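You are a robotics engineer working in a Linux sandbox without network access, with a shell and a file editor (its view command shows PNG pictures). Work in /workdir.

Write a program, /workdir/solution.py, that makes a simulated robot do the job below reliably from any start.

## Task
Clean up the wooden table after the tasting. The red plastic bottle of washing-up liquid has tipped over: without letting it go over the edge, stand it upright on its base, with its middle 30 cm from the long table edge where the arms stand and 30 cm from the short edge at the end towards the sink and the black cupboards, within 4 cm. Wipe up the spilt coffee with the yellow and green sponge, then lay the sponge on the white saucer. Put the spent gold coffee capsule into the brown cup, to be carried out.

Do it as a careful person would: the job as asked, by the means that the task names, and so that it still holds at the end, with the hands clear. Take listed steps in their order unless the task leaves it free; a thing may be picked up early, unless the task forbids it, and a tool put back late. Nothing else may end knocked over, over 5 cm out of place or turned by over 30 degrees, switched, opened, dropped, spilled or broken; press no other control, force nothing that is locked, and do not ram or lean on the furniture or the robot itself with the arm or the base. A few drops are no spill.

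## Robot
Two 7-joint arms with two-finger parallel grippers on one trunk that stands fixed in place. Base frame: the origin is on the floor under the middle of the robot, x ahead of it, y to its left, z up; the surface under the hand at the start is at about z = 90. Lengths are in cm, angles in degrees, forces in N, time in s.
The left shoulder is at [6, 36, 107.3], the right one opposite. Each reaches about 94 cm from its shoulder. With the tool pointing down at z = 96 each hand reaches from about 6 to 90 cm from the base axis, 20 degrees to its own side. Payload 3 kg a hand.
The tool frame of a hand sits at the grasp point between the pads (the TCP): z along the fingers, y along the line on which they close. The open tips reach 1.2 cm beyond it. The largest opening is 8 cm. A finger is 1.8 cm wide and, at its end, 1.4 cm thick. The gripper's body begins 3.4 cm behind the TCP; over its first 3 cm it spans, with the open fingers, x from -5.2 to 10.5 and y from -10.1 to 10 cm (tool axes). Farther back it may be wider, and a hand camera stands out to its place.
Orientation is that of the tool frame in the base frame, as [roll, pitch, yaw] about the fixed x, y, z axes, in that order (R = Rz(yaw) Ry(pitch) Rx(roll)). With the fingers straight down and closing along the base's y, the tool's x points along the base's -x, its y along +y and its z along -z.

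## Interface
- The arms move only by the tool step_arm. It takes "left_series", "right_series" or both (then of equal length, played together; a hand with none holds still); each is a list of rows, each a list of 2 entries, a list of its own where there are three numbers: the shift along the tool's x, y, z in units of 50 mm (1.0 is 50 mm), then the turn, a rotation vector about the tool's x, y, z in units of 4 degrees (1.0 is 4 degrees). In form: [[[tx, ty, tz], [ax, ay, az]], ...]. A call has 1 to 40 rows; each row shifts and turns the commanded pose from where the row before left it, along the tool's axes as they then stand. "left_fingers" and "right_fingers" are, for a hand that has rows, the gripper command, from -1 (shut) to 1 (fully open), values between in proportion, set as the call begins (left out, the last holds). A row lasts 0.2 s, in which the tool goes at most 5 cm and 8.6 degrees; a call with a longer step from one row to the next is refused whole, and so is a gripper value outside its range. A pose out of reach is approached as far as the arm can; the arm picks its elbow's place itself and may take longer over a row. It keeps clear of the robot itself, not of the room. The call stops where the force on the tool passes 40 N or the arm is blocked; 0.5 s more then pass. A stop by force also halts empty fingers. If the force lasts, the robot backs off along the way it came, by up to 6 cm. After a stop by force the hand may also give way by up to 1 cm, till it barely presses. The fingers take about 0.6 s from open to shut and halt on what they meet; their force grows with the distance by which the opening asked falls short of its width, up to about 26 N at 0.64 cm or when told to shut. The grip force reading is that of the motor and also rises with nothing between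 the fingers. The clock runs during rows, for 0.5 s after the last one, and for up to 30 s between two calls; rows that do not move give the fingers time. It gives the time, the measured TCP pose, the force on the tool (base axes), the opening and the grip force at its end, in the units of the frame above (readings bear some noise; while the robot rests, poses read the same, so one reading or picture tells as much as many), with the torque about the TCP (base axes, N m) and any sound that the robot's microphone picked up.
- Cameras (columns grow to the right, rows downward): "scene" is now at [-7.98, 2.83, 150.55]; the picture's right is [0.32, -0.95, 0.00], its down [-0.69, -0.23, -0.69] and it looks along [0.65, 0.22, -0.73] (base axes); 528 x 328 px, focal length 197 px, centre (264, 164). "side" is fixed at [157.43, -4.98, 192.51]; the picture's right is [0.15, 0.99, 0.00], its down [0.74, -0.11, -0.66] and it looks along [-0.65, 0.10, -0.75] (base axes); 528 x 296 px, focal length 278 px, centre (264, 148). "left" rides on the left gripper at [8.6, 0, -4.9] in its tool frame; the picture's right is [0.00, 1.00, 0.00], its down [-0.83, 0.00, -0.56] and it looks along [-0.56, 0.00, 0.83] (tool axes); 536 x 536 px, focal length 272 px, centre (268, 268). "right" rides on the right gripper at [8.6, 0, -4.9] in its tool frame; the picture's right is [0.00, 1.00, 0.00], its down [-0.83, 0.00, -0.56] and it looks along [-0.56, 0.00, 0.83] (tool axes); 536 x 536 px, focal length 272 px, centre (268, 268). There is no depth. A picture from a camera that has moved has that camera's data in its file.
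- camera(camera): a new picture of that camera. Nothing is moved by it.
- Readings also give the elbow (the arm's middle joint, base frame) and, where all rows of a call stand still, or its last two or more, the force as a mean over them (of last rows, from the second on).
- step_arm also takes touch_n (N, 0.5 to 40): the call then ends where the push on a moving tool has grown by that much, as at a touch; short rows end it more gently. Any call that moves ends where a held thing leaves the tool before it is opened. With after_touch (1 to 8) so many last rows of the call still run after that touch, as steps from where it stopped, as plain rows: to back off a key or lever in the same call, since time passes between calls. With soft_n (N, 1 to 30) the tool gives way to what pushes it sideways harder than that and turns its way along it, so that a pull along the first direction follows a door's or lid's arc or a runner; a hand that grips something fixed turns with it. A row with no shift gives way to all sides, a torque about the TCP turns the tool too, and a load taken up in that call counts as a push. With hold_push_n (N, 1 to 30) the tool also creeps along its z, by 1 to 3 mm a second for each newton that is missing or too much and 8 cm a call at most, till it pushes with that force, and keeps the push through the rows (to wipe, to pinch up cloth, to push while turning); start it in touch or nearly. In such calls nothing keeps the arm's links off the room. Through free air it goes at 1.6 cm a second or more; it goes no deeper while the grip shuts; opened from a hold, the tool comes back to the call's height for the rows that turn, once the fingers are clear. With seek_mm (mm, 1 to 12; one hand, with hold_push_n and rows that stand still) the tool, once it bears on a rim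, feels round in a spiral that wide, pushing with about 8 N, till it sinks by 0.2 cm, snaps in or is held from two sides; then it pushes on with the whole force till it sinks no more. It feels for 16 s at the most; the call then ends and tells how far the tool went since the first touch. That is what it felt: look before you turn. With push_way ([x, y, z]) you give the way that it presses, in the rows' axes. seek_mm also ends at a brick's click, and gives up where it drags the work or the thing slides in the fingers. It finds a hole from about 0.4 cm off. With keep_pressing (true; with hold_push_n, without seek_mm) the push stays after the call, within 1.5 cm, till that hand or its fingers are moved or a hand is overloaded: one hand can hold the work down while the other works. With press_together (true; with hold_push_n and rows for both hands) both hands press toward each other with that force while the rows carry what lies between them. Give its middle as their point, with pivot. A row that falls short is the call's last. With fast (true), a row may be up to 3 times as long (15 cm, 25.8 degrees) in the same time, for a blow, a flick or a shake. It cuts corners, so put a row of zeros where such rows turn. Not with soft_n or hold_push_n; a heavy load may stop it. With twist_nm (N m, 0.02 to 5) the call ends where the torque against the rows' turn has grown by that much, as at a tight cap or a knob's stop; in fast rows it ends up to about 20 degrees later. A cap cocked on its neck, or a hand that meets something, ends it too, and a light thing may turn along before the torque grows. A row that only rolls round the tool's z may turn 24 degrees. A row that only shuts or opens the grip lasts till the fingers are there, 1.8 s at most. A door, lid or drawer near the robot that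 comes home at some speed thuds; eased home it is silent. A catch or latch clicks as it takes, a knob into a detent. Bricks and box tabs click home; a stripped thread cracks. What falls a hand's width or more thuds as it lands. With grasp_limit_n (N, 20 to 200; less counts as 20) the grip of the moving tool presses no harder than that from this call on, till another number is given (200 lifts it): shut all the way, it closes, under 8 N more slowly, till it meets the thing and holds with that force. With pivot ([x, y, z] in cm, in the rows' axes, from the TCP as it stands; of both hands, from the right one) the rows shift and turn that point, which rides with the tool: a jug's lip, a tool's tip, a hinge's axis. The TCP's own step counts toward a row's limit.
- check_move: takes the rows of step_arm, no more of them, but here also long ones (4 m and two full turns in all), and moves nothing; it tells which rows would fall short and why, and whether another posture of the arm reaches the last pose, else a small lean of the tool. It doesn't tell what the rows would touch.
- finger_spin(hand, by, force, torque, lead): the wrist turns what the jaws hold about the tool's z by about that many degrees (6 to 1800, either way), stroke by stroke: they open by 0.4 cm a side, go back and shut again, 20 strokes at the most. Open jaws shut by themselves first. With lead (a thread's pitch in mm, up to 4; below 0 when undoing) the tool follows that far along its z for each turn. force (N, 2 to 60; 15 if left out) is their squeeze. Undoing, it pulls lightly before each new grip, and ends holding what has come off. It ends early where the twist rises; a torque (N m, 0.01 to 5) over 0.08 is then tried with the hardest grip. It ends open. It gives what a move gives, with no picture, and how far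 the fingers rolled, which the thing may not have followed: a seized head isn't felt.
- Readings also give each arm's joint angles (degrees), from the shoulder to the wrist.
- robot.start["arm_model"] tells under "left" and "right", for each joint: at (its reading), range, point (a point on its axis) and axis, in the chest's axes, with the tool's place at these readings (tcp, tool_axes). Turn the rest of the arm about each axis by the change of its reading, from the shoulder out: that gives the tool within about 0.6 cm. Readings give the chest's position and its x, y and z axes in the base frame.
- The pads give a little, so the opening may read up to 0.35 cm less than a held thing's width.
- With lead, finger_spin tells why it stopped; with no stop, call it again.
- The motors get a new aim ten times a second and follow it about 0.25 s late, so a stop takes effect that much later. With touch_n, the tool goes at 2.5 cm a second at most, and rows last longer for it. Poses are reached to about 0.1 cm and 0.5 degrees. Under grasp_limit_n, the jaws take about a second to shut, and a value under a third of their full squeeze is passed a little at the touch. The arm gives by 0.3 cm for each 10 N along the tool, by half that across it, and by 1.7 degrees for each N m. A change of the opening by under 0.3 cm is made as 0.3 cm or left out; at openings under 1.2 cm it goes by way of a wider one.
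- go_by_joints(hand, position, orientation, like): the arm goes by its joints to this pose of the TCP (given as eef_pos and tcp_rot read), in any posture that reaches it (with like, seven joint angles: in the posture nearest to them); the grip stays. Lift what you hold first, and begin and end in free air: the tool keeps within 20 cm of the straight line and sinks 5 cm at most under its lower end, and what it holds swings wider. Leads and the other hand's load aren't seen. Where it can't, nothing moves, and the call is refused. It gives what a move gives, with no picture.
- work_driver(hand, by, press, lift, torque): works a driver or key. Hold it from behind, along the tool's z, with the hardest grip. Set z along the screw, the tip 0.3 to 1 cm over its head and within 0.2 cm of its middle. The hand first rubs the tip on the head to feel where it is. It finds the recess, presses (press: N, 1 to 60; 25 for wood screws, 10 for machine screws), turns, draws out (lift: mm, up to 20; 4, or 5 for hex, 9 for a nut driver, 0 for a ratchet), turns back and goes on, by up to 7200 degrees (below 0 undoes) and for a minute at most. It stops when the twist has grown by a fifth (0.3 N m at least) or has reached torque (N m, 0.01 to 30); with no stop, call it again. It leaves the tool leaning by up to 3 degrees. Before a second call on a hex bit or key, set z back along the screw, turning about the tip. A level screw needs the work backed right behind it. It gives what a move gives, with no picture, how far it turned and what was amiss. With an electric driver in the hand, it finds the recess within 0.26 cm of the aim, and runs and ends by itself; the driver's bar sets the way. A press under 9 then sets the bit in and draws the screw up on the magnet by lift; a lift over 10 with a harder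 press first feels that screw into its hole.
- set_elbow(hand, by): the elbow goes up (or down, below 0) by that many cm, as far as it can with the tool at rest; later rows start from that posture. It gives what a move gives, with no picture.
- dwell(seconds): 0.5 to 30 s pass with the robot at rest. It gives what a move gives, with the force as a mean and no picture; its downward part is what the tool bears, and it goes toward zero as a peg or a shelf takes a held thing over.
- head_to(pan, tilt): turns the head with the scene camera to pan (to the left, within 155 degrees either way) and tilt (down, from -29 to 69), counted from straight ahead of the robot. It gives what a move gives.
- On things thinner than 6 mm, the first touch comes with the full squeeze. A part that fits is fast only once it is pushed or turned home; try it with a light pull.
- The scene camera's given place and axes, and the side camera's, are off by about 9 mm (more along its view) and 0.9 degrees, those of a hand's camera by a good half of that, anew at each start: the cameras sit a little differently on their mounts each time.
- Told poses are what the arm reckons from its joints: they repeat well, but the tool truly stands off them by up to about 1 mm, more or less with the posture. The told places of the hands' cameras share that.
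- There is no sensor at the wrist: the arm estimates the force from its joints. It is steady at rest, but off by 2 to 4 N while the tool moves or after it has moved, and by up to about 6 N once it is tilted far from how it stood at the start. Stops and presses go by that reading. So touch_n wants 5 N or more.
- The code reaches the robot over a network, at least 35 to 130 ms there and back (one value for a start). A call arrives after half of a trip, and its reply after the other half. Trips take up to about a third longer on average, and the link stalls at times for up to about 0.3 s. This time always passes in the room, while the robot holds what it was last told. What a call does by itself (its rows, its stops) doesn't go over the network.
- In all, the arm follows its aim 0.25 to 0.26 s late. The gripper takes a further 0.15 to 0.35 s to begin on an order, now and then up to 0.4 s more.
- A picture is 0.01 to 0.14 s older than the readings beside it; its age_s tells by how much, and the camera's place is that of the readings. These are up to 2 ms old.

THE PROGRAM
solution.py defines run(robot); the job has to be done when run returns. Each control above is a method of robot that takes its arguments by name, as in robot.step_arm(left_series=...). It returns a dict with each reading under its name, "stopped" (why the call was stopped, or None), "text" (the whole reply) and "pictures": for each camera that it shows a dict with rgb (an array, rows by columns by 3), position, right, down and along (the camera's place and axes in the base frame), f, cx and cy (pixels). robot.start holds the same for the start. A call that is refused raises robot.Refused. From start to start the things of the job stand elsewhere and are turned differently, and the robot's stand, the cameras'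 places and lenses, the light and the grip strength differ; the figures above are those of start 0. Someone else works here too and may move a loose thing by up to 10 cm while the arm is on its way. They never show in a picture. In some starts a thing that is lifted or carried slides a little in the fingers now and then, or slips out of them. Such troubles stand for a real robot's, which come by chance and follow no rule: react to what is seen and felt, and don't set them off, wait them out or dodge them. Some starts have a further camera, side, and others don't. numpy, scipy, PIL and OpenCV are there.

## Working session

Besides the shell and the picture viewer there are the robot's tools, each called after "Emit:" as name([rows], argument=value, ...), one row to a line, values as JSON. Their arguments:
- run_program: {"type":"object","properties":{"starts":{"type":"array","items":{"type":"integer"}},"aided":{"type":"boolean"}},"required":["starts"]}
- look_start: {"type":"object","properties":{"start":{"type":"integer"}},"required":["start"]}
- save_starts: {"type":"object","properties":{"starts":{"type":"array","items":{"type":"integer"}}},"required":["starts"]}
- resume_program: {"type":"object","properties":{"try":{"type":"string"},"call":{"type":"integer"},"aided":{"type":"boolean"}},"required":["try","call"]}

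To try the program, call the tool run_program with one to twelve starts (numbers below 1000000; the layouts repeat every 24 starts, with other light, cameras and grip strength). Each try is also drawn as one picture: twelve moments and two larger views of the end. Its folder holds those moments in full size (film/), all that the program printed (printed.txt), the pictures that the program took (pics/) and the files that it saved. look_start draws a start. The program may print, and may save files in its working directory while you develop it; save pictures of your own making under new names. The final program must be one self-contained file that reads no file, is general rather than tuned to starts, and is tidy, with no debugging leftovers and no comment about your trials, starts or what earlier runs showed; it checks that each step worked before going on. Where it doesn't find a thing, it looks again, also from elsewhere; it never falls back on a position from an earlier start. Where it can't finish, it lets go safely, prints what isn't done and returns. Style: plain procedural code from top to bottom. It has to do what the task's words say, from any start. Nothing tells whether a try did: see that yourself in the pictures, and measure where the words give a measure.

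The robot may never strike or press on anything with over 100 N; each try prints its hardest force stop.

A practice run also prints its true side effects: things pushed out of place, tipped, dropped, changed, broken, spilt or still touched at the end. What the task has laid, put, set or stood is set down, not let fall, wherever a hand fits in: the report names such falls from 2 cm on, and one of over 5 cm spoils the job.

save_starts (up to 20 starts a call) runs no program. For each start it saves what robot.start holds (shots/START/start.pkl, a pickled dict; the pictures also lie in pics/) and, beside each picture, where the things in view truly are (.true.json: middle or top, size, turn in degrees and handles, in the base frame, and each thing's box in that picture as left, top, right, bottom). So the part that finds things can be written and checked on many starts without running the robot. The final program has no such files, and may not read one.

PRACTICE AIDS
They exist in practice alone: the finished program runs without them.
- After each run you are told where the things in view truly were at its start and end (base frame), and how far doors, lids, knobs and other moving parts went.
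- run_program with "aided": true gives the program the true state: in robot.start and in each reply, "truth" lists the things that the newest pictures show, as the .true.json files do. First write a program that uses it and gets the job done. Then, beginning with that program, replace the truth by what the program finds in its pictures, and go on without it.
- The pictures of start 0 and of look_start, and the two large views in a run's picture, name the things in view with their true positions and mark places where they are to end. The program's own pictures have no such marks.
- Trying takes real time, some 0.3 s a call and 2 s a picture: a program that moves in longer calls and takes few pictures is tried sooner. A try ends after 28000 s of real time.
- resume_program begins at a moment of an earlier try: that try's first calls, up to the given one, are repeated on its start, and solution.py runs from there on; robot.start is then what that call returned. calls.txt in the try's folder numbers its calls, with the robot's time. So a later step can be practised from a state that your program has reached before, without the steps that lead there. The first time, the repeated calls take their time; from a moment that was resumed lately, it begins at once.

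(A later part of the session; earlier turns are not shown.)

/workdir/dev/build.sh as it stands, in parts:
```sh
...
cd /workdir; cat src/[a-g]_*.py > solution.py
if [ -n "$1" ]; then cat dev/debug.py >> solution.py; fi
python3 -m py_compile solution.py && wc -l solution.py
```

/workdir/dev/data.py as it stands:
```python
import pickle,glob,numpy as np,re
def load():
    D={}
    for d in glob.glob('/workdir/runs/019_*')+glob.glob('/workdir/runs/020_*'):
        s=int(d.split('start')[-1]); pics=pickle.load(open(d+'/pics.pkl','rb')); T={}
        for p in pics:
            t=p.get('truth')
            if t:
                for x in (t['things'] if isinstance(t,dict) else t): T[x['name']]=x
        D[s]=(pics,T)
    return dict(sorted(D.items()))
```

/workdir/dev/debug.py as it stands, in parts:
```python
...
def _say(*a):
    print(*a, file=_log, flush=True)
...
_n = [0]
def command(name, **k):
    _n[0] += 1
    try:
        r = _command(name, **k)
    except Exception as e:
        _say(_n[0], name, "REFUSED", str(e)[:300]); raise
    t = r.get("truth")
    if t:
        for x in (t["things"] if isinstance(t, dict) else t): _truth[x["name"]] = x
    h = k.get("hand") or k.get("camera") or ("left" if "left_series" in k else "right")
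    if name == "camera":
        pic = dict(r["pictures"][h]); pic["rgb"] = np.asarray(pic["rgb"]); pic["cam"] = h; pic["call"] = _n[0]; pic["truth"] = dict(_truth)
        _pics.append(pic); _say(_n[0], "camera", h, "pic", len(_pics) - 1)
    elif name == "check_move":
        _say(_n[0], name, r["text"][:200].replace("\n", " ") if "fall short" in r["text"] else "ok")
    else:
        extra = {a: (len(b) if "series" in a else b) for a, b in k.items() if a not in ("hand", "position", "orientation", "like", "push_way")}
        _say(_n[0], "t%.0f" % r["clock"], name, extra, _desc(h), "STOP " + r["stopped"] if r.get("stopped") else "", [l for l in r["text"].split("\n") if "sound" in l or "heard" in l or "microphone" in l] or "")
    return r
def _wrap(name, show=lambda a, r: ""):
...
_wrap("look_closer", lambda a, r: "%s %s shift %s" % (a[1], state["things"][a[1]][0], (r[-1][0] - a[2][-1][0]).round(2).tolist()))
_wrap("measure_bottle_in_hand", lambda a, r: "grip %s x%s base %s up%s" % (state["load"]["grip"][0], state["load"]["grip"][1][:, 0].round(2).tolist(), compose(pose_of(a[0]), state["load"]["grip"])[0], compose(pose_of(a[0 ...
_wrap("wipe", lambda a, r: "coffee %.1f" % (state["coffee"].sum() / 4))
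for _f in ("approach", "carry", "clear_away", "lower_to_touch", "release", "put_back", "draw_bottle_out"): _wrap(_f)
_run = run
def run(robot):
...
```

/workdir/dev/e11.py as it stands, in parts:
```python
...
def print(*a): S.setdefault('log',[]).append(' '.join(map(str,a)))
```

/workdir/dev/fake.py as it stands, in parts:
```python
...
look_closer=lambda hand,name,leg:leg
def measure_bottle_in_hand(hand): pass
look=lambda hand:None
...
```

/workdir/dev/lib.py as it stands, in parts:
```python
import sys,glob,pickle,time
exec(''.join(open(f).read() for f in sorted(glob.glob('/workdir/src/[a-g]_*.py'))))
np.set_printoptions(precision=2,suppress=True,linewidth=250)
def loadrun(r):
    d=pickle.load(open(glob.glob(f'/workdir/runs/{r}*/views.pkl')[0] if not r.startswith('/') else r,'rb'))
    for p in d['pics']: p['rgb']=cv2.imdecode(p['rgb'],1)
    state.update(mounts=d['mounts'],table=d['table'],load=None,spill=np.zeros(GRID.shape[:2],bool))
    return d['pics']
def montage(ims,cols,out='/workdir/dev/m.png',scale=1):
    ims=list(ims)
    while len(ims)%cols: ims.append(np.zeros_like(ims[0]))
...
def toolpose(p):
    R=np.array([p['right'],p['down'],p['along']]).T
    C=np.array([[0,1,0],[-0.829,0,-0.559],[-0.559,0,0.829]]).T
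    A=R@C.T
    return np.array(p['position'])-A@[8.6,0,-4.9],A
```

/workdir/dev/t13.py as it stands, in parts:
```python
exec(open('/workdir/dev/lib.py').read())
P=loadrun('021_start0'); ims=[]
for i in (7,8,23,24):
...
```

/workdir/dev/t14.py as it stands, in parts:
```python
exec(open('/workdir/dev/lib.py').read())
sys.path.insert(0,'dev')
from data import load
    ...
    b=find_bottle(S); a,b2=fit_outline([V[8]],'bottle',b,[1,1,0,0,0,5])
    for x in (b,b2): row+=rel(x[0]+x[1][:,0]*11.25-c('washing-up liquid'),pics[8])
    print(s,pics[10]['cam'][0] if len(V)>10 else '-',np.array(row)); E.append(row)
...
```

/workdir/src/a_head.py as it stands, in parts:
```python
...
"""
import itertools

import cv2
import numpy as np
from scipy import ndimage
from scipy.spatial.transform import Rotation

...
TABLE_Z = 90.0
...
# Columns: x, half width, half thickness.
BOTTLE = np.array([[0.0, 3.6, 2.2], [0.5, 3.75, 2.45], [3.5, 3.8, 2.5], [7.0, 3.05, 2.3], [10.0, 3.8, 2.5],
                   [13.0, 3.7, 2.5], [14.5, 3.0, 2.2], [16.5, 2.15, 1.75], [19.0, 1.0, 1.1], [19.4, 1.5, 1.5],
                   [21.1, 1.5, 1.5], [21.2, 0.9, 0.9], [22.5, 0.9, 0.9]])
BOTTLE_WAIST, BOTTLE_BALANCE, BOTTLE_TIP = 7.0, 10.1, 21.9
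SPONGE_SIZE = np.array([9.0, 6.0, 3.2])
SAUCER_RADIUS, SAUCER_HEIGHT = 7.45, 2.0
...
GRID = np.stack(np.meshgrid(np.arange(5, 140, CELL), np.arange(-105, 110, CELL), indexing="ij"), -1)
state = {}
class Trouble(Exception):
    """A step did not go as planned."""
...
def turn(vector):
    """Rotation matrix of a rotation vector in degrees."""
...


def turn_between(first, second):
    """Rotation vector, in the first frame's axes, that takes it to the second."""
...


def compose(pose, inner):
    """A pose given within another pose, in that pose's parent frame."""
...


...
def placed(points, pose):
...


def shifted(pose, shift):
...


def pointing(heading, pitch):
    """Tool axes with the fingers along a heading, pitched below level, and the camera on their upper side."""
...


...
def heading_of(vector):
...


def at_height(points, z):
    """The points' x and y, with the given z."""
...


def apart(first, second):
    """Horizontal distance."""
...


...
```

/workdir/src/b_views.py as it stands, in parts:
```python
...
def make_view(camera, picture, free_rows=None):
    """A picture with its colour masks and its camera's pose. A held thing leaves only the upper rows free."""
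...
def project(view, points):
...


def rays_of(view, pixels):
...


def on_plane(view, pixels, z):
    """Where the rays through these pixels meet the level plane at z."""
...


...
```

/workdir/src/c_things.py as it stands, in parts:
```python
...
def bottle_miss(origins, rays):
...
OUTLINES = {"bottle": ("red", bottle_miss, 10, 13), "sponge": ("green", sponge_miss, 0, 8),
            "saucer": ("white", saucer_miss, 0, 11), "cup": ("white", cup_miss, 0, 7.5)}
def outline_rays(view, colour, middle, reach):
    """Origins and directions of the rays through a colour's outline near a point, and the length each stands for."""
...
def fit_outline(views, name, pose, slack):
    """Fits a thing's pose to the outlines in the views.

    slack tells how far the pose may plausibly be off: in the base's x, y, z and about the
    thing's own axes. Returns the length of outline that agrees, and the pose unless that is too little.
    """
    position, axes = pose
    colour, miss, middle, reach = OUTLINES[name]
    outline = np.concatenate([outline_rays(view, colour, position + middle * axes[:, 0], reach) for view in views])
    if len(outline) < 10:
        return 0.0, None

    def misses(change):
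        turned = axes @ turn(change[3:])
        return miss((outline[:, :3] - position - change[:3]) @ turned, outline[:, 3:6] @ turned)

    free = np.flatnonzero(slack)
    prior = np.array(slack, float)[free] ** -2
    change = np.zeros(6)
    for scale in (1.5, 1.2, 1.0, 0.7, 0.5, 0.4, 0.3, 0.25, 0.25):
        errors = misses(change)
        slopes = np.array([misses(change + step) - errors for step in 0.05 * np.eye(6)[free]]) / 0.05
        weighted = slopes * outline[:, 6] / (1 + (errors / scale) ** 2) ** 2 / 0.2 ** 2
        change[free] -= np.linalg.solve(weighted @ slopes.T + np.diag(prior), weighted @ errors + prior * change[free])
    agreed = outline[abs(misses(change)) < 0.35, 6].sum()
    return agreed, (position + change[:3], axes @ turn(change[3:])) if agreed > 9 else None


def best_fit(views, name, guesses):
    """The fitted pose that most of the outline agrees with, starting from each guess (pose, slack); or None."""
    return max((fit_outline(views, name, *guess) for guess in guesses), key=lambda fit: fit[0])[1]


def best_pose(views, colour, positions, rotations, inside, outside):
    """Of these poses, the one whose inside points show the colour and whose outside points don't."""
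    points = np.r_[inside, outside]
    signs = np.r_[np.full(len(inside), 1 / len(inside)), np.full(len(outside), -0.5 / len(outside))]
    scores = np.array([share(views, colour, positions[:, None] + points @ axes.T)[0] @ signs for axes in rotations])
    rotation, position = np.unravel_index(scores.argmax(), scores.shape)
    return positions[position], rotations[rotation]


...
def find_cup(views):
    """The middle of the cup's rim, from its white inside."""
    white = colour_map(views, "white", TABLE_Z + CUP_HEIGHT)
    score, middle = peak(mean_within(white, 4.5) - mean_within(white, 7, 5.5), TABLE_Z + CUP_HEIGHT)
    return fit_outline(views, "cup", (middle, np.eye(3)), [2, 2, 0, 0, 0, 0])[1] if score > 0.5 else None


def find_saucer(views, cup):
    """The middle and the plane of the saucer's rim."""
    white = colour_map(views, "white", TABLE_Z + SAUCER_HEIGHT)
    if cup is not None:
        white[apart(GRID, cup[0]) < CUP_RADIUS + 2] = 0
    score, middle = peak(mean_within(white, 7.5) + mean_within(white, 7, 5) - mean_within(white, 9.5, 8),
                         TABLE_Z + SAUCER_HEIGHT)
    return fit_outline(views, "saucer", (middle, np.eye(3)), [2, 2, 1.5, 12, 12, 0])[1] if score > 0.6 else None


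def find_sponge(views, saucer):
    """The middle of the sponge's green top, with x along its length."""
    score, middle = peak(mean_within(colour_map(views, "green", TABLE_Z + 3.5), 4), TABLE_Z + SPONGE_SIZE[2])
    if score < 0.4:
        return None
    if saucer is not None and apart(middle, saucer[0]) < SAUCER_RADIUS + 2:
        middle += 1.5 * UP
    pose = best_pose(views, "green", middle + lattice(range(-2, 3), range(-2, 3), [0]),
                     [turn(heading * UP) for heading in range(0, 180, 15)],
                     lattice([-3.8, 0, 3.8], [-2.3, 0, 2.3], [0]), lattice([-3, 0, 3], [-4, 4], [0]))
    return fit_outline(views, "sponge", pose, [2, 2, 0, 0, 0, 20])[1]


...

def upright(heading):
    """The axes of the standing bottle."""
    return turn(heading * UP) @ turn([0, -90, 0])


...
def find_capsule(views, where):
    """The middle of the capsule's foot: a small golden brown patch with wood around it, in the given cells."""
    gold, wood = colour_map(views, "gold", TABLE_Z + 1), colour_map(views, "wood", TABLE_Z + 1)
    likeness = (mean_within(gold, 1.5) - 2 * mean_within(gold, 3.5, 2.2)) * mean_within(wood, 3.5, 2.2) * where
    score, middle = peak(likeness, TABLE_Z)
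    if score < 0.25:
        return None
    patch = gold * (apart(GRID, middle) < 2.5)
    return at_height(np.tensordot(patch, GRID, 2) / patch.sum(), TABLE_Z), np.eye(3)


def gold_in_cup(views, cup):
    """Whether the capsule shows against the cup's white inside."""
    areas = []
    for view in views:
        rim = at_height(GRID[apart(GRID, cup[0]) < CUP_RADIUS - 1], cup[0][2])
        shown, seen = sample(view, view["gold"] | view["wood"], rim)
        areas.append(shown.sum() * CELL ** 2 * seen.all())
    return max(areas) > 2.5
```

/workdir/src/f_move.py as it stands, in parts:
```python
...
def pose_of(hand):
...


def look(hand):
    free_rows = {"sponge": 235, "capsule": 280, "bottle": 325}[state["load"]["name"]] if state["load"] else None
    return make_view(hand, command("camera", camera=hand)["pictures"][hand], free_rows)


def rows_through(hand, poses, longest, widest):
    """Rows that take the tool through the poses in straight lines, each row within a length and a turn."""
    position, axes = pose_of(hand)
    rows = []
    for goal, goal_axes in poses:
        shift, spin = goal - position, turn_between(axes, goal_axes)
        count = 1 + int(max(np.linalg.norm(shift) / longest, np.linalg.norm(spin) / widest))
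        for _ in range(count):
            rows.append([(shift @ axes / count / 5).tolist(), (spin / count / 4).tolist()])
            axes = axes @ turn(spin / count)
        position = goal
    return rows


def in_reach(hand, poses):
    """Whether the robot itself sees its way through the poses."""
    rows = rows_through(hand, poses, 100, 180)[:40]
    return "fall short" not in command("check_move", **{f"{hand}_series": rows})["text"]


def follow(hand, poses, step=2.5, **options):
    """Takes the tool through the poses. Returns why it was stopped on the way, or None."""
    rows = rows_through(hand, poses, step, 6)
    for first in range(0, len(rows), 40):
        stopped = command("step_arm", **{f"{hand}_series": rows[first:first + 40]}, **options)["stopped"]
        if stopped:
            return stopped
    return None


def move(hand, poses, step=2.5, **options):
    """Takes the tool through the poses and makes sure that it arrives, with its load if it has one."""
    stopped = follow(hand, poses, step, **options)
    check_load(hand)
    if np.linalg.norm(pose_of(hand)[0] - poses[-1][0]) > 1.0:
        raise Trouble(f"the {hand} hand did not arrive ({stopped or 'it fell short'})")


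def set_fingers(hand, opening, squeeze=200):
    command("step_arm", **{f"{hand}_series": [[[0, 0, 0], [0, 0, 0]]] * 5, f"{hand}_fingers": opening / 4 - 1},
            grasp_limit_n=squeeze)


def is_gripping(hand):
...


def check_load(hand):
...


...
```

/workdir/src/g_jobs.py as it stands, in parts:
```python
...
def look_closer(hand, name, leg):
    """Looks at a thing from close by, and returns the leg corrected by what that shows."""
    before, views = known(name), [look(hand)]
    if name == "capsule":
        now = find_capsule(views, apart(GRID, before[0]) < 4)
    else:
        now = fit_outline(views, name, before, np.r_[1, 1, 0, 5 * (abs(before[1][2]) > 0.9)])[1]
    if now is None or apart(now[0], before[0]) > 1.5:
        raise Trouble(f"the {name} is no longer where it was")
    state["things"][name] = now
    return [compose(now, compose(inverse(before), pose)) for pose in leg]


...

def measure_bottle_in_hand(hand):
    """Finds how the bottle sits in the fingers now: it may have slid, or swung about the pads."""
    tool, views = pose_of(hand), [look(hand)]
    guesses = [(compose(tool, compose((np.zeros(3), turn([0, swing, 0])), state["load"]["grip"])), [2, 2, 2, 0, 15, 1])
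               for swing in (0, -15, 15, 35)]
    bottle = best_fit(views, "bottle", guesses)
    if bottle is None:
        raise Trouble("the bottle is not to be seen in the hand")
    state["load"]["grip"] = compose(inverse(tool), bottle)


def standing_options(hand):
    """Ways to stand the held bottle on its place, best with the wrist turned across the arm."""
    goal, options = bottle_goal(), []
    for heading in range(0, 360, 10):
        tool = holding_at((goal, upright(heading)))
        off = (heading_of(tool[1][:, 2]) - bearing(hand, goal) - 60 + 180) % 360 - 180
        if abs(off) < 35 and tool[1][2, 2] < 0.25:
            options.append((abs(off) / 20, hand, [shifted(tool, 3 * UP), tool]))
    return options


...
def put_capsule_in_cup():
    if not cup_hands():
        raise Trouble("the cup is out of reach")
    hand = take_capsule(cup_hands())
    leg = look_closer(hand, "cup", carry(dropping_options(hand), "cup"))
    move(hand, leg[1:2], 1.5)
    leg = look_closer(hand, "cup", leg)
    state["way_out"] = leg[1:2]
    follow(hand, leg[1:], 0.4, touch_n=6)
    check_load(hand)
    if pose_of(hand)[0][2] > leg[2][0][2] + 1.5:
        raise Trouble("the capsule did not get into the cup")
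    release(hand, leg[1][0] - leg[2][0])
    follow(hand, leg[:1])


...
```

View /workdir/dev/m.png

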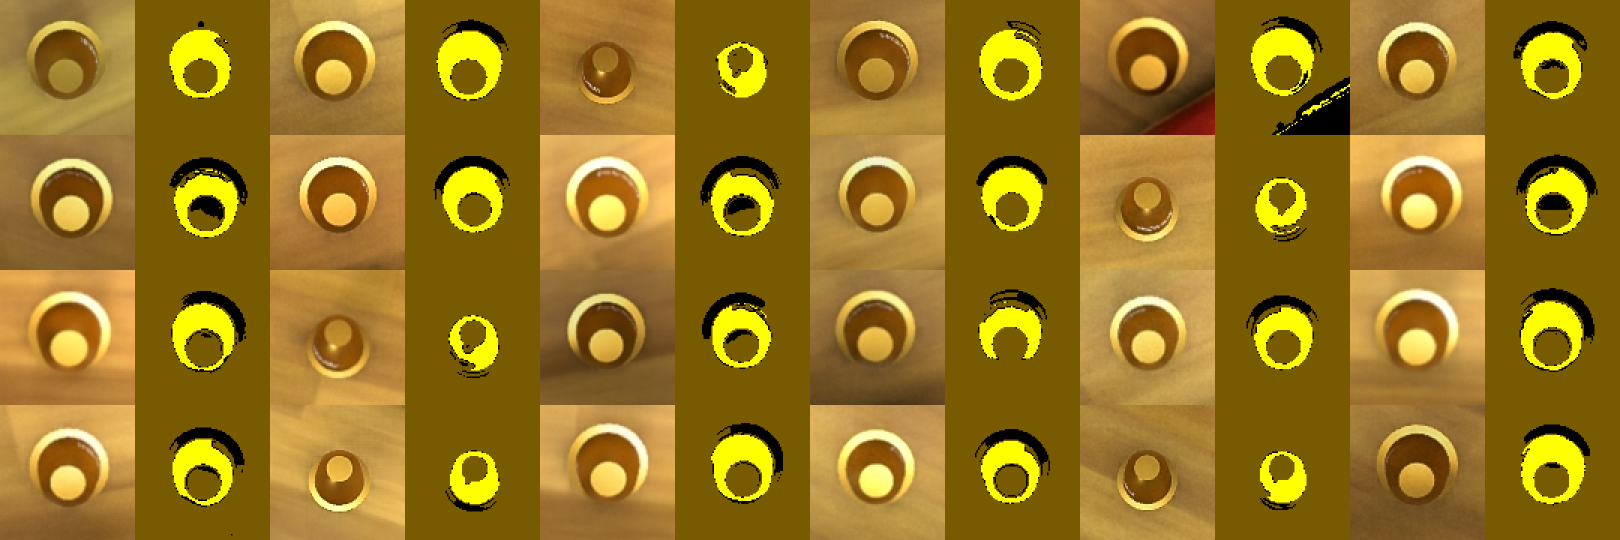

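```bash
cd /workdir && python3 - <<'EOF'
p='src/c_things.py'; s=open(p).read()
old=s[s.index('    patch = gold * (apart(GRID, middle) < 2.5)'):s.index('def gold_in_cup')]
new='''    middles = []
    for view in views:
        pixels = np.argwhere(view["gold"] & view["usable"] & ~ndimage.binary_dilation(view["red"], iterations=4))[:, ::-1]
        pixels = pixels[apart(on_plane(view, pixels, TABLE_Z + 1), middle) < 2.6]
        hull = cv2.moments(cv2.convexHull(pixels.astype(np.float32))) if len(pixels) > 10 else {"m00": 0}
        if hull["m00"]:
            middles.append(on_plane(view, np.array([hull["m10"], hull["m01"]]) / hull["m00"], TABLE_Z + CAP_Z)[0])
    return at_height(np.median(middles or [middle], 0), TABLE_Z), np.eye(3)


'''
s=s.replace(old,new); open(p,'w').write(s)
EOF
for z in 1.0 1.2 1.4; do sed "s/^sys.path/CAP_Z=$z\nsys.path/" dev/t14.py > /tmp/t.py; python3 /tmp/t.py | tail -2; done; sed "s/^sys.path/CAP_Z=1.2\nsys.path/" dev/t14.py > /tmp/t.py; python3 /tmp/t.py | cut -c1-5,30-56
```

```text
[ 0.01 -0.11  0.24  0.01 -0.04  0.01  0.05  0.07  0.25 -0.01  0.28  0.01]
[0.15 0.13 0.09 0.08 0.15 0.15 0.11 0.08 0.13 0.08 0.22 0.11]
[ 0.01 -0.11  0.24  0.01 -0.08  0.01  0.08  0.07  0.25 -0.01  0.28  0.01]
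[0.15 0.13 0.09 0.08 0.18 0.19 0.14 0.08 0.13 0.08 0.22 0.11]
[ 0.01 -0.11  0.24  0.01 -0.12 -0.    0.1   0.07  0.25 -0.01  0.28  0.01]
[0.15 0.13 0.09 0.08 0.22 0.23 0.17 0.08 0.13 0.08 0.22 0.11]
16 l  -0.23  0.12  0.17  0.14  0
17 l   0.04  0.37  0.11  0.24  0
18 r  -0.06 -0.12 -0.03  0.1   0
19 l  -0.13  0.12  0.13  0.11  0
20 r   0.03  0.21  0.33  0.09  0
21 l  -0.27  0.05  0.16  0.12  0
22 r  -0.11  0.06 -0.01 -0.1   0
23 l  -0.15  0.07  0.18  0.03  0
24 l  -0.23  0.05 -0.03  0.13  0
25 l   0.03 -0.26  0.19  0.09  0
26 l   0.02 -0.07 -0.11  0.16  0
27 l  -0.47 -0.25  0.05 -0.09  0
28 l   0.04 -0.13  0.04  0.01  0
29 r   0.07 -0.07 -0.11 -0.07  0
30 r  -0.39  0.3   0.16  0.14  0
31 l   0.1  -0.2   0.28  0.13  0
32 l  -0.27 -0.23  0.01 -0.02  0
33 l   0.03 -0.13  0.1   0.09  0
34 l   0.11  0.32  0.05  0.09  0
35 r  -0.31  0.15 -0.21 -0.04  0
36 l   0.33 -0.27  0.28  0.06  0
37 r  -0.08  0.12  0.07  0.16  0
38 r   0.06 -0.15 -0.16  0.09  0
39 r  -0.12  0.11  0.19  0.05  0
[ 0.08  0.01  0.08  0.07  0.25 -
[0.159 0.14 0.08 0.13 0.08 0.22 
```

```bash
cd /workdir && python3 - <<'EOF'
p='src/c_things.py'; s=open(p).read()
old=s[s.index('    middles = []\n'):s.index('def gold_in_cup')]
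new='''    middles = []
    for view in views:
        pixels = np.argwhere(view["gold"] & view["usable"] & ~ndimage.binary_dilation(view["red"], iterations=4))
        patch = on_plane(view, pixels[:, ::-1], TABLE_Z + 1)[:, :2].astype(np.float32)
        patch = patch[apart(patch, middle) < 2.6]
        if len(patch) > 10:
            hull = cv2.moments(cv2.convexHull(patch))
            middles += [[hull["m10"] / hull["m00"], hull["m01"] / hull["m00"]]] if hull["m00"] > 2 else []
    return at_height(np.median(middles or [middle], 0), TABLE_Z), np.eye(3)


'''
s=s.replace(old,new); open(p,'w').write(s)
EOF
python3 dev/t14.py | tail -2
cat > dev/t15.py <<'EOF'
exec(open('/workdir/dev/lib.py').read())
from scipy.optimize import least_squares
def grip_from(view, tool, grip):
    red = ndimage.binary_opening(view["red"], iterations=3) & view["usable"]
    rows = np.flatnonzero(red.sum(1) > 60)
    collar, rows = rows[0], rows[15::10]
    sides = rays_of(view, np.r_[np.c_[red[rows].argmax(1) - 3, rows], np.c_[red.shape[1] + 2 - red[rows, ::-1].argmax(1), rows]])
    def changed(change):
        return compose((np.zeros(3), turn([0, change[3], change[4]])), shifted(grip, change[:3]))
    def errors(change):
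        base, axes = compose(tool, changed(change))
        camera = (view["position"] - base) @ axes
        edge = placed(np.r_[19.4, 1.4 * camera[1:] / np.hypot(*camera[1:])], (base, axes))
        return np.r_[bottle_miss(camera[None], sides @ axes) / 0.1, [(project(view, edge)[1] - collar) / 8 * (collar > 0)] * 4, change / [2, 0.3, 0.3, 15, 2]]
    r = least_squares(errors, np.zeros(5), loss="soft_l1", diff_step=None, x_scale=[1,1,1,6,6])
    return changed(r.x), r
P=loadrun('021_start0')
for i,p in enumerate(P):
    T=p['truth']['washing-up liquid']
    if T['centre'][2]<94: continue
    v=make_view('right',p,325); tool=toolpose(p); tool=(tool[0],tool[1]); c=np.array(T['centre'])
    t0=time.time(); g,r=grip_from(v,tool,(np.array([-10.1,0,0]),turn([180,0,0])))
    b=compose(tool,g)
    print(i,'true tilt',T['tilt'],'est %.1f'%np.degrees(np.arccos(b[1][2,0])),'centre err',(b[0]+11.25*b[1][:,0]-c)@tool[1],r.x,'cost %.1f'%r.cost,r.nfev,'%.2fs'%(time.time()-t0), np.percentile(abs(r.fun[:-9]),[50,80]))
EOF
python3 dev/t15.py
```

```text
[ 0.01 -0.11  0.24  0.01 -0.04  0.01  0.02  0.07  0.25 -0.01  0.28  0.01]
[0.15 0.13 0.09 0.08 0.15 0.15 0.1  0.08 0.13 0.08 0.22 0.11]
7 true tilt 90 est 85.3 centre err [ 0.38  0.05 -0.06] [-0.1   0.03 -0.03  5.1   0.22] cost 0.7 14 0.03s [0.12 0.22]
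8 true tilt 29 est 25.3 centre err [ 0.35  0.03 -0.09] [-0.04 -0.02  0.07 10.13  0.38] cost 0.8 16 0.02s [0.13 0.23]
23 true tilt 90 est 84.8 centre err [0.26 0.11 0.24] [0.16 0.01 0.11 6.5  0.78] cost 1.6 12 0.02s [0.11 0.22]
24 true tilt 35 est 29.2 centre err [0.36 0.12 0.04] [0.2  0.02 0.04 6.97 0.63] cost 2.1 25 0.03s [0.1  0.23]
32 true tilt 90 est 84.9 centre err [0.3  0.03 0.04] [0.13 0.01 0.09 5.64 0.12] cost 1.5 15 0.02s [0.11 0.25]
33 true tilt 36 est 30.3 centre err [ 0.34  0.1  -0.1 ] [0.16 0.01 0.05 6.33 0.09] cost 1.9 28 0.03s [0.12 0.23]
41 true tilt 90 est 85.0 centre err [0.21 0.09 0.07] [0.08 0.02 0.07 5.4  0.48] cost 1.5 28 0.03s [0.13 0.3 ]
42 true tilt 37 est 31.9 centre err [ 0.33  0.12 -0.13] [0.12 0.02 0.03 6.01 0.44] cost 1.7 27 0.03s [0.12 0.24]
50 true tilt 90 est 85.2 centre err [ 0.28  0.03 -0.02] [ 0.18  0.02  0.04  4.71 -0.03] cost 2.2 28 0.03s [0.12 0.26]
51 true tilt 36 est 30.8 centre err [ 0.27  0.04 -0.2 ] [ 0.2   0.03 -0.    5.13 -0.08] cost 3.1 28 0.04s [0.14 0.26]
```

```bash
cd /workdir && cat > dev/t16.py <<'EOF'
exec(open('/workdir/dev/lib.py').read())
from scipy.optimize import least_squares
data=[]
for run in sys.argv[1:]:
  for f in glob.glob(f'/workdir/runs/{run}*/views.pkl'):
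    P=loadrun(f)
    for i,p in enumerate(P):
        T=p['truth'].get('washing-up liquid'); tool=toolpose(p)
        if not T or np.linalg.norm(T['centre']-tool[0])>2.5: continue
        view=make_view('right',p,325); c=np.array(T['centre'])
        h=heading_of(tool[1][:,0]+tool[1][:,2]); 
        pitch=np.degrees(np.arctan2(-tool[1][2,2],tool[1][2,0])); tilt=T['tilt']*(1 if pitch>2 else np.sign(pitch))
        if abs(pitch)<10: continue
        axes=pointing(h,tilt)@turn([180,0,0]); base=c-11.25*axes[:,0]
        red = ndimage.binary_opening(view["red"], iterations=3) & view["usable"]
        rows = np.flatnonzero(red.sum(1) > 60); collar, rows = rows[0], rows[15::10]
        sides = rays_of(view, np.r_[np.c_[red[rows].argmax(1) - 3, rows], np.c_[red.shape[1] + 2 - red[rows, ::-1].argmax(1), rows]])
        cam=(view['position']-base)@axes; rays=sides@axes
        # where does the ray pass z=0, and the collar
        cr=rays_of(view,[[268,collar]])[0]@axes; t=(1.4*np.sign(cam[2])-cam[2])/cr[2]
        print(i,'cam',cam,'collar x %.2f'%(cam[0]+t*cr[0]))
        data.append((cam,rays))
xs=np.array([13,14.5,16,17.5,18.5,19.4])
def setp(w):
    global BOTTLE
    th=np.minimum(w,np.interp(xs,[13,14.5,16.5,19],[2.5,2.25,1.8,1.2]))
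    BOTTLE=np.r_[B0[:5],np.c_[xs,w,th],[[19.41,1.5,1.5],[22.5,1.5,1.5]]]
B0=BOTTLE.copy()
def err(w):
    setp(w); return np.concatenate([bottle_miss(c[None],r) for c,r in data])
r=least_squares(err,np.interp(xs,B0[:,0],B0[:,1]),loss='soft_l1',f_scale=0.05,diff_step=1e-2); setp(r.x); print(BOTTLE, np.std(r.fun))
EOF
python3 dev/t16.py 021
```

```text
7 cam [19.92 -0.12  5.35] collar x 19.56
8 cam [20.35 -0.23  4.44] collar x 19.49
23 cam [19.62 -0.23  5.01] collar x 19.46
24 cam [19.66 -0.42  5.14] collar x 19.51
32 cam [19.63 -0.11  5.32] collar x 19.51
33 cam [19.62 -0.56  5.39] collar x 19.49
41 cam [19.57 -0.16  5.31] collar x 19.42
42 cam [19.7  -0.4   5.36] collar x 19.51
50 cam [19.5  -0.15  5.43] collar x 19.52
51 cam [19.47 -0.22  5.55] collar x 19.48
[[ 0.    3.6   2.2 ]
 [ 0.5   3.75  2.45]
 [ 3.5   3.8   2.5 ]
 [ 7.    3.05  2.3 ]
 [10.    3.8   2.5 ]
 [13.    3.78  2.5 ]
 [14.5   3.23  2.25]
 [16.    2.55  1.91]
 [17.5   1.91  1.56]
 [18.5   1.45  1.32]
 [19.4   1.16  1.16]
 [19.41  1.5   1.5 ]
 [22.5   1.5   1.5 ]] 0.16121912547487047
```

```bash
cd /workdir && python3 - <<'EOF'
p='src/a_head.py'; s=open(p).read()
old=s[s.index('BOTTLE = np.array'):s.index('SPONGE_SIZE =')]
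new='''BOTTLE = np.array([[0.0, 3.6, 2.2], [0.5, 3.75, 2.45], [3.5, 3.8, 2.5], [7.0, 3.05, 2.3], [10.0, 3.8, 2.5],
                   [13.0, 3.75, 2.5], [14.5, 3.2, 2.25], [16.0, 2.5, 1.9], [18.5, 1.45, 1.3], [19.4, 1.15, 1.15],
                   [19.5, 1.5, 1.5], [21.1, 1.5, 1.5], [21.2, 0.9, 0.9], [22.5, 0.9, 0.9]])
BOTTLE_WAIST, BOTTLE_BALANCE, BOTTLE_COLLAR, BOTTLE_TIP = 7.0, 10.1, 19.5, 21.9
'''
s=s.replace(old,new); open(p,'w').write(s)
EOF
sed -i 's/np.r_\[19.4, 1.4/np.r_[19.5, 1.4/' dev/t15.py; python3 dev/t15.py; python3 dev/t14.py | cut -c1-5,54-100
```

```text
7 true tilt 90 est 89.9 centre err [ 0.08  0.04 -0.05] [-0.4   0.02 -0.12  0.47  0.2 ] cost 1.1 30 0.04s [0.18 0.31]
8 true tilt 29 est 29.0 centre err [ 0.01  0.02 -0.1 ] [-0.38 -0.02 -0.05  6.41  0.35] cost 0.7 19 0.03s [0.15 0.24]
23 true tilt 90 est 89.9 centre err [-0.03  0.11  0.16] [-0.13  0.   -0.08  1.46  0.82] cost 1.0 22 0.03s [0.16 0.23]
24 true tilt 35 est 35.1 centre err [ 0.04  0.11 -0.15] [-0.13  0.02 -0.3   1.05  0.61] cost 2.7 22 0.03s [0.27 0.39]
32 true tilt 90 est 89.8 centre err [ 0.02  0.03 -0.  ] [-0.16  0.01 -0.07  0.7   0.03] cost 0.7 26 0.03s [0.12 0.23]
33 true tilt 36 est 36.0 centre err [ 0.03  0.1  -0.26] [-0.15  0.02 -0.25  0.59 -0.02] cost 2.3 18 0.02s [0.27 0.38]
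41 true tilt 90 est 89.9 centre err [-0.08  0.09  0.03] [-0.2   0.02 -0.08  0.46  0.48] cost 0.7 26 0.03s [0.1  0.22]
42 true tilt 37 est 37.5 centre err [ 0.02  0.12 -0.27] [-0.19  0.03 -0.23  0.47  0.4 ] cost 2.1 29 0.03s [0.25 0.37]
50 true tilt 90 est 90.1 centre err [ 0.03  0.03 -0.02] [-0.08  0.02 -0.08 -0.2  -0.13] cost 0.9 31 0.04s [0.15 0.24]
51 true tilt 36 est 37.3 centre err [-0.03  0.05 -0.42] [-0.11  0.03 -0.38 -1.39 -0.24] cost 2.9 29 0.03s [0.25 0.42]
16 l   0.21 -0.06 -0.05  0.03]
17 l 3  0.33 0.15]
18 r   0.13  0.01 -0.02  0.13]
19 l   0.24  0.16  0.21  0.07]
20 r   0.16  0.12 -0.16  0.08]
21 l  -0.13 -0.09 -0.21 -0.21]
22 r   0.1  -0.2  -0.06 -0.09]
23 l   0.42 -0.04  0.09  0.03]
24 l   0.18  0.04 -0.06  0.1 ]
25 l   0.23 -0.09 -0.04  0.03]
26 l   0.12 -0.01 -0.08 -0.09]
27 l   0.19 -0.01  0.16 -0.07]
28 l   0.1  -0.13  0.08 -0.05]
29 r  -0.06 -0.04 -0.12 -0.04]
30 r   0.42 -0.04  0.02  0.15]
31 l   0.19  0.1  -0.06 -0.07]
32 l   0.11  0.11 -0.1   0.01]
33 l   0.   -0.1  -0.17 -0.13]
34 l   0.2  -0.05  0.1  -0.14]
35 r   0.06 -0.07 -0.13 -0.08]
36 l   0.38 -0.04 -0.2   0.01]
37 r   0.34 -0.19  0.01  0.05]
38 r   0.55  0.24  1.24  0.48]
39 r   0.2   0.13 -0.04  0.08]
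[ 0.09  0.    0.03  0.02]
[0.1528 0.13]
```

```bash
cd /workdir && python3 - <<'EOF'
def sub(p,old,new,count=1):
    s=open(p).read(); assert old in s,(p,old); open(p,'w').write(s.replace(old,new) if count==0 else s.replace(old,new,count))
def between(p,a,b,new):
    s=open(p).read(); i=s.index(a); j=s.index(b,i); open(p,'w').write(s[:i]+new+s[j:])
sub('src/a_head.py','import itertools\n','import itertools\nimport re\n')
sub('src/a_head.py','from scipy import ndimage\n','from scipy import ndimage, optimize\n')
c='src/c_things.py'
sub(c,"Returns the length of outline that agrees, and the pose unless that is too little.","Returns the length of outline that agrees, and the pose.")
sub(c,'''    agreed = outline[abs(misses(change)) < 0.35, 6].sum()
    return agreed, (position + change[:3], axes @ turn(change[3:])) if agreed > 9 else None
''','''    return outline[abs(misses(change)) < 0.35, 6].sum(), (position + change[:3], axes @ turn(change[3:]))
''')
sub(c,"        return 0.0, None\n","        return 0.0, pose\n")
between(c,'def best_fit','def best_pose','''def best_fit(views, name, *guesses, least=9.0):
    """The fitted pose that most of the outline agrees with, starting from each guess (pose, slack); or None."""
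    agreed, pose = max((fit_outline(views, name, *guess) for guess in guesses), key=lambda fit: fit[0])
    return pose if agreed > least else None


''')
sub(c,'fit_outline(views, "cup", (middle, np.eye(3)), [2, 2, 0, 0, 0, 0])[1]','best_fit(views, "cup", ((middle, np.eye(3)), [2, 2, 0, 0, 0, 0]))')
sub(c,'fit_outline(views, "saucer", (middle, np.eye(3)), [2, 2, 1.5, 12, 12, 0])[1]','best_fit(views, "saucer", ((middle, np.eye(3)), [2, 2, 1.5, 12, 12, 0]))')
sub(c,'fit_outline(views, "sponge", pose, [2, 2, 0, 0, 0, 20])[1]','best_fit(views, "sponge", (pose, [2, 2, 0, 0, 0, 20]))')
sub(c,'best_fit(views, "bottle", guesses)','best_fit(views, "bottle", *guesses)')
sub(c,'def upright(heading):','''def find_bottle_in_hand(view, tool, grip):
    """How the bottle sits in the fingers, from its red sides and its cap's lower edge; or None."""
    red = ndimage.binary_opening(view["red"], iterations=3) & view["usable"]
    rows = np.flatnonzero(red.sum(1) > 60)
    if len(rows) < 60:
        return None
    collar_row, rows = rows[0], rows[15::10]
    left, right = red[rows].argmax(1) - 3, red.shape[1] + 2 - red[rows, ::-1].argmax(1)
    sides = rays_of(view, np.r_[np.c_[left, rows], np.c_[right, rows]])

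    def changed(change):  # it may have slid, and swung about the pads
        return compose((np.zeros(3), turn([0, change[3], change[4]])), shifted(grip, change[:3]))

    def errors(change):
        base, axes = compose(tool, changed(change))
        camera = (view["position"] - base) @ axes
        collar = placed(np.r_[BOTTLE_COLLAR, 1.4 * camera[1:] / np.hypot(*camera[1:])], (base, axes))
        collar_error = (project(view, collar)[1] - collar_row) / 8 * (collar_row > 0)
        return np.r_[bottle_miss(camera[None], sides @ axes) / 0.1, [collar_error] * 4, change / [2, 0.3, 0.3, 15, 2]]

    fit = optimize.least_squares(errors, np.zeros(5), loss="soft_l1", x_scale=[1, 1, 1, 6, 6])
    return changed(fit.x) if np.median(abs(fit.fun)) < 2 else None


def upright(heading):''')
g='src/g_jobs.py'
between(g,'def measure_bottle_in_hand','def standing_options','''def held_bottle(hand):
    """Looks how the bottle sits in the fingers now, and returns its pose."""
    grip = find_bottle_in_hand(look(hand), pose_of(hand), state["load"]["grip"])
    if grip is None:
        raise Trouble("the bottle is not to be seen in the hand")
    state["load"]["grip"] = grip
    return compose(pose_of(hand), grip)


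''')
sub(g,'''        measure_bottle_in_hand(hand)
        base, axes = compose(pose_of(hand), state["load"]["grip"])
''','''        base, axes = held_bottle(hand)
''')
sub(g,'now = fit_outline(views, name, before, np.r_[1, 1, 0, 5 * (abs(before[1][2]) > 0.9)])[1]','now = best_fit(views, name, (before, np.r_[1, 1, 0, 5 * (abs(before[1][2]) > 0.9)]), least=5)')
sub(g,'''    move(hand, leg[1:2], 1.5)
    leg = look_closer(hand, "cup", leg)
    state["way_out"] = leg[1:2]
    follow(hand, leg[1:], 0.4, touch_n=6)
    check_load(hand)
''','''    move(hand, leg[1:2], 1.5)
    state["way_out"] = leg[1:2]
    follow(hand, leg[1:], 0.4, touch_n=6)
    check_load(hand)
    look_closer(hand, "cup", leg)
''')
f='src/f_move.py'
sub(f,'''{"sponge": 235, "capsule": 280, "bottle": 325}[state["load"]["name"]] if state["load"] else None''','''{"sponge": 235, "capsule": 320, "bottle": 325}[state["load"]["name"]] if state["load"] else None''')
between(f,'def rows_through','def move(','''def rows_through(hand, poses, longest, widest):
    """Rows that take the tool through the poses in straight lines, each row within a length and a turn.

    Also returns, for each row, the number of the pose that it heads for.
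    """
    position, axes = pose_of(hand)
    rows, aims = [], []
    for aim, (goal, goal_axes) in enumerate(poses):
        shift, spin = goal - position, turn_between(axes, goal_axes)
        count = 1 + int(max(np.linalg.norm(shift) / longest, np.linalg.norm(spin) / widest))
        for _ in range(count):
            rows.append([(shift @ axes / count / 5).tolist(), (spin / count / 4).tolist()])
            aims.append(aim)
            axes = axes @ turn(spin / count)
        position = goal
    return rows, aims


def in_reach(hand, poses):
    """Whether the robot itself sees its way through the poses."""
    rows = rows_through(hand, poses, 100, 180)[0][:40]
    return "fall short" not in command("check_move", **{f"{hand}_series": rows})["text"]


def follow(hand, poses, step=2.5, resumes=4, **options):
    """Takes the tool through the poses. Returns why it was stopped on the way, or None."""
    rows, aims = rows_through(hand, poses, step, 6)
    for first in range(0, len(rows), 40):
        stopped = command("step_arm", **{f"{hand}_series": rows[first:first + 40]}, **options)["stopped"]
        slip = re.search(r"row (\\d+).*left the tool", stopped or "")
        if slip and is_gripping(hand) and resumes:  # the load only shifted in the fingers
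            return follow(hand, poses[aims[first + int(slip[1]) - 1]:], step, resumes - 1, **options)
        if stopped:
            return stopped
    return None


''')
sub(f,'f"{hand}_fingers": opening / 4 - 1}','f"{hand}_fingers": float(opening) / 4 - 1}')
d='dev/debug.py'
sub(d,'_wrap("measure_bottle_in_hand"','_wrap("held_bottle"')
sub(d,'_run = run','''_fit = fit_outline
def fit_outline(views, name, pose, slack):
    a, p = _fit(views, name, pose, slack)
    if len(views) == 1:
        colour, miss, middle, reach = OUTLINES[name]
        _say("    fit", name, "agreed %.1f of %.1f" % (a, outline_rays(views[0], colour, pose[0] + middle * pose[1][:, 0], reach)[:, 6].sum()))
    return a, p
_run = run''')
sub(d,'''"STOP " + r["stopped"] if''','''"STOP " + r["stopped"][8:].split(";")[0].replace("the force on the tool changed by as much as was asked", "touch") if''')
sub(d,'''_say(_n[0], "t%.0f" % r["clock"], name, extra,''','''_say(_n[0], "t%.0f" % r["clock"], name[:4], " ".join("%s=%s" % (a.split("_")[-1] if "series" in a or "fingers" in a else a[:5], round(b, 2)) for a, b in extra.items()),''')
sub('dev/fake.py','def measure_bottle_in_hand(hand): pass','def held_bottle(hand): return compose(pose_of(hand),state["load"]["grip"])')
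EOF
dev/build.sh debug
```

```text
1433 solution.py
```

Emit:
run_program(starts=[0,1,2,4], aided=true)

```text
start 0: the program ran to its end; ended at 560 s after 274 calls; force stops 0; side effects: none; picture: runs/022_start0/film.png
truly, at the start (base frame, cm): washing-up liquid middle [49.9, 13.1, 92.5], turned -91.0 degrees; tasting table top [70.0, 22.5, 90.0], turned -90.0 degrees; sponge middle [29.1, 53.3, 91.6]; saucer middle [77.1, 35.9, 91.0], turned -175.0 degrees; coffee capsule middle [63.7, 10.3, 91.3], turned 37.0 degrees; coffee cup middle [98.1, 22.7, 92.9], turned 102.0 degrees; kitchen scale tare button middle [51.4, 57.5, 91.9], slid to -0.0 (shut 0.0, open 0.2); kitchen scale middle [60.0, 63.0, 90.9], turned -90.0 degrees; tamper middle [35.9, 13.0, 94.1], turned -90.0 degrees
truly, at the end (base frame, cm): washing-up liquid middle [41.8, 7.2, 92.5], turned -74.0 degrees; tasting table top [70.0, 22.5, 90.0], turned -90.0 degrees; sponge middle [77.2, 36.3, 92.7]; saucer middle [77.0, 36.0, 91.0], turned -176.0 degrees; coffee capsule middle [98.0, 24.1, 92.0], turned 36.0 degrees; coffee cup middle [98.1, 22.7, 92.9], turned 102.0 degrees; kitchen scale tare button middle [51.4, 57.5, 91.9], slid to -0.0 (shut 0.0, open 0.2)
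truly, parts that move: kitchen scale tare button slides from 0 (shut) to 2 (open) mm: -0 at the start, -0 to -0 on the way, -0 at the end
Looking again: the bottle is not in the hand.
Looking again: the bottle is not to be seen in the hand.
Looking again: the bottle is not in the hand.
Looking again: there is no room to take hold of the bottle.
Not done: the bottle does not stand on its place.
clock 560 calls 274

start 1: the program ran to its end; ended at 440 s after 223 calls; force stops 0; side effects: none; picture: runs/022_start1/film.png
truly, at the start (base frame, cm): washing-up liquid middle [45.9, 6.8, 92.5], turned -91.0 degrees; tasting table top [70.0, 12.4, 90.0], turned -90.0 degrees; sponge middle [29.7, 57.1, 91.6]; saucer middle [55.2, 33.2, 91.0], turned -118.0 degrees; coffee capsule middle [62.1, 15.3, 91.3], turned -116.0 degrees; coffee cup middle [96.0, 21.3, 92.9], turned -142.0 degrees; kitchen scale tare button middle [47.4, 51.2, 91.9], slid to -0.0 (shut 0.0, open 0.2); tamper middle [31.9, 6.7, 94.1], turned -90.0 degrees; kitchen scale middle [56.0, 56.7, 90.9], turned -90.0 degrees
truly, at the end (base frame, cm): washing-up liquid middle [50.9, -16.0, 101.2], turned 148.0 degrees; tasting table top [70.0, 12.4, 90.0], turned -90.0 degrees; sponge middle [55.2, 32.9, 92.7]; saucer middle [55.2, 33.2, 91.0], turned -117.0 degrees; coffee capsule middle [95.3, 20.3, 92.0], turned -96.0 degrees; coffee cup middle [96.0, 21.3, 92.9], turned -142.0 degrees; kitchen scale tare button middle [47.4, 51.2, 91.9], slid to -0.0 (shut 0.0, open 0.2)
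truly, parts that move: kitchen scale tare button slides from 0 (shut) to 2 (open) mm: -0 at the start, -0 to -0 on the way, -0 at the end
Looking again: the bottle is no longer where it was.
Looking again: there is no room to take hold of the bottle.
Looking again: the capsule is not in the hand.
All done.
clock 440 calls 223

start 2: the program ran to its end; ended at 253 s after 124 calls; force stops 0; side effects: none; picture: runs/022_start2/film.png
truly, at the start (base frame, cm): washing-up liquid middle [50.9, 2.0, 92.5], turned -91.0 degrees; tasting table top [75.0, 7.5, 90.0], turned -90.0 degrees; sponge middle [34.9, 53.4, 91.6]; saucer middle [65.4, 18.9, 91.0], turned 83.0 degrees; coffee capsule middle [95.7, 21.8, 91.3], turned -72.0 degrees; coffee cup middle [91.2, 7.3, 92.9], turned -164.0 degrees; kitchen scale tare button middle [52.4, 46.4, 91.9], slid to -0.0 (shut 0.0, open 0.2); kitchen scale middle [61.0, 51.9, 90.9], turned -90.0 degrees; tamper middle [36.9, 1.9, 94.1], turned -90.0 degrees
truly, at the end (base frame, cm): washing-up liquid middle [55.2, -22.0, 101.2], turned -28.0 degrees; tasting table top [75.0, 7.5, 90.0], turned -90.0 degrees; sponge middle [65.4, 18.7, 92.7]; saucer middle [65.4, 18.9, 91.0], turned 82.0 degrees; coffee capsule middle [89.8, 7.3, 92.0], turned -91.0 degrees; coffee cup middle [91.2, 7.3, 92.9], turned -164.0 degrees
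truly, parts that move: kitchen scale tare button slides from 0 (shut) to 2 (open) mm: -0 at the start, -0 to -0 on the way, -0 at the end
All done.
clock 253 calls 124

start 4: the program ran to its end; ended at 415 s after 200 calls; force stops 0; side effects: none; picture: runs/022_start4/film.png
truly, at the start (base frame, cm): washing-up liquid middle [55.2, 3.1, 92.5], turned -91.0 degrees; tasting table top [70.0, 12.5, 90.0], turned -90.0 degrees; sponge middle [42.7, 41.2, 91.6]; saucer middle [62.8, 22.6, 91.0], turned -53.0 degrees; coffee capsule middle [71.4, 39.4, 91.3], turned -38.0 degrees; coffee cup middle [91.0, 17.8, 92.9], turned 123.0 degrees; tamper middle [41.2, 3.0, 94.1], turned -90.0 degrees
truly, at the end (base frame, cm): washing-up liquid middle [50.4, -16.2, 101.2], turned -22.0 degrees; tasting table top [70.0, 12.5, 90.0], turned -90.0 degrees; sponge middle [63.2, 17.0, 92.7]; saucer middle [63.3, 17.1, 91.0], turned -54.0 degrees; coffee capsule middle [90.5, 18.7, 92.0], turned -124.0 degrees; coffee cup middle [91.0, 17.8, 92.9], turned 123.0 degrees
truly, parts that move: kitchen scale tare button slides from 0 (shut) to 2 (open) mm: -0 at the start, -0 to -0 on the way, -0 at the end
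Looking again: the bottle is not to be seen in the hand.
Looking again: the saucer is no longer where it was.
All done.
clock 415 calls 200
```

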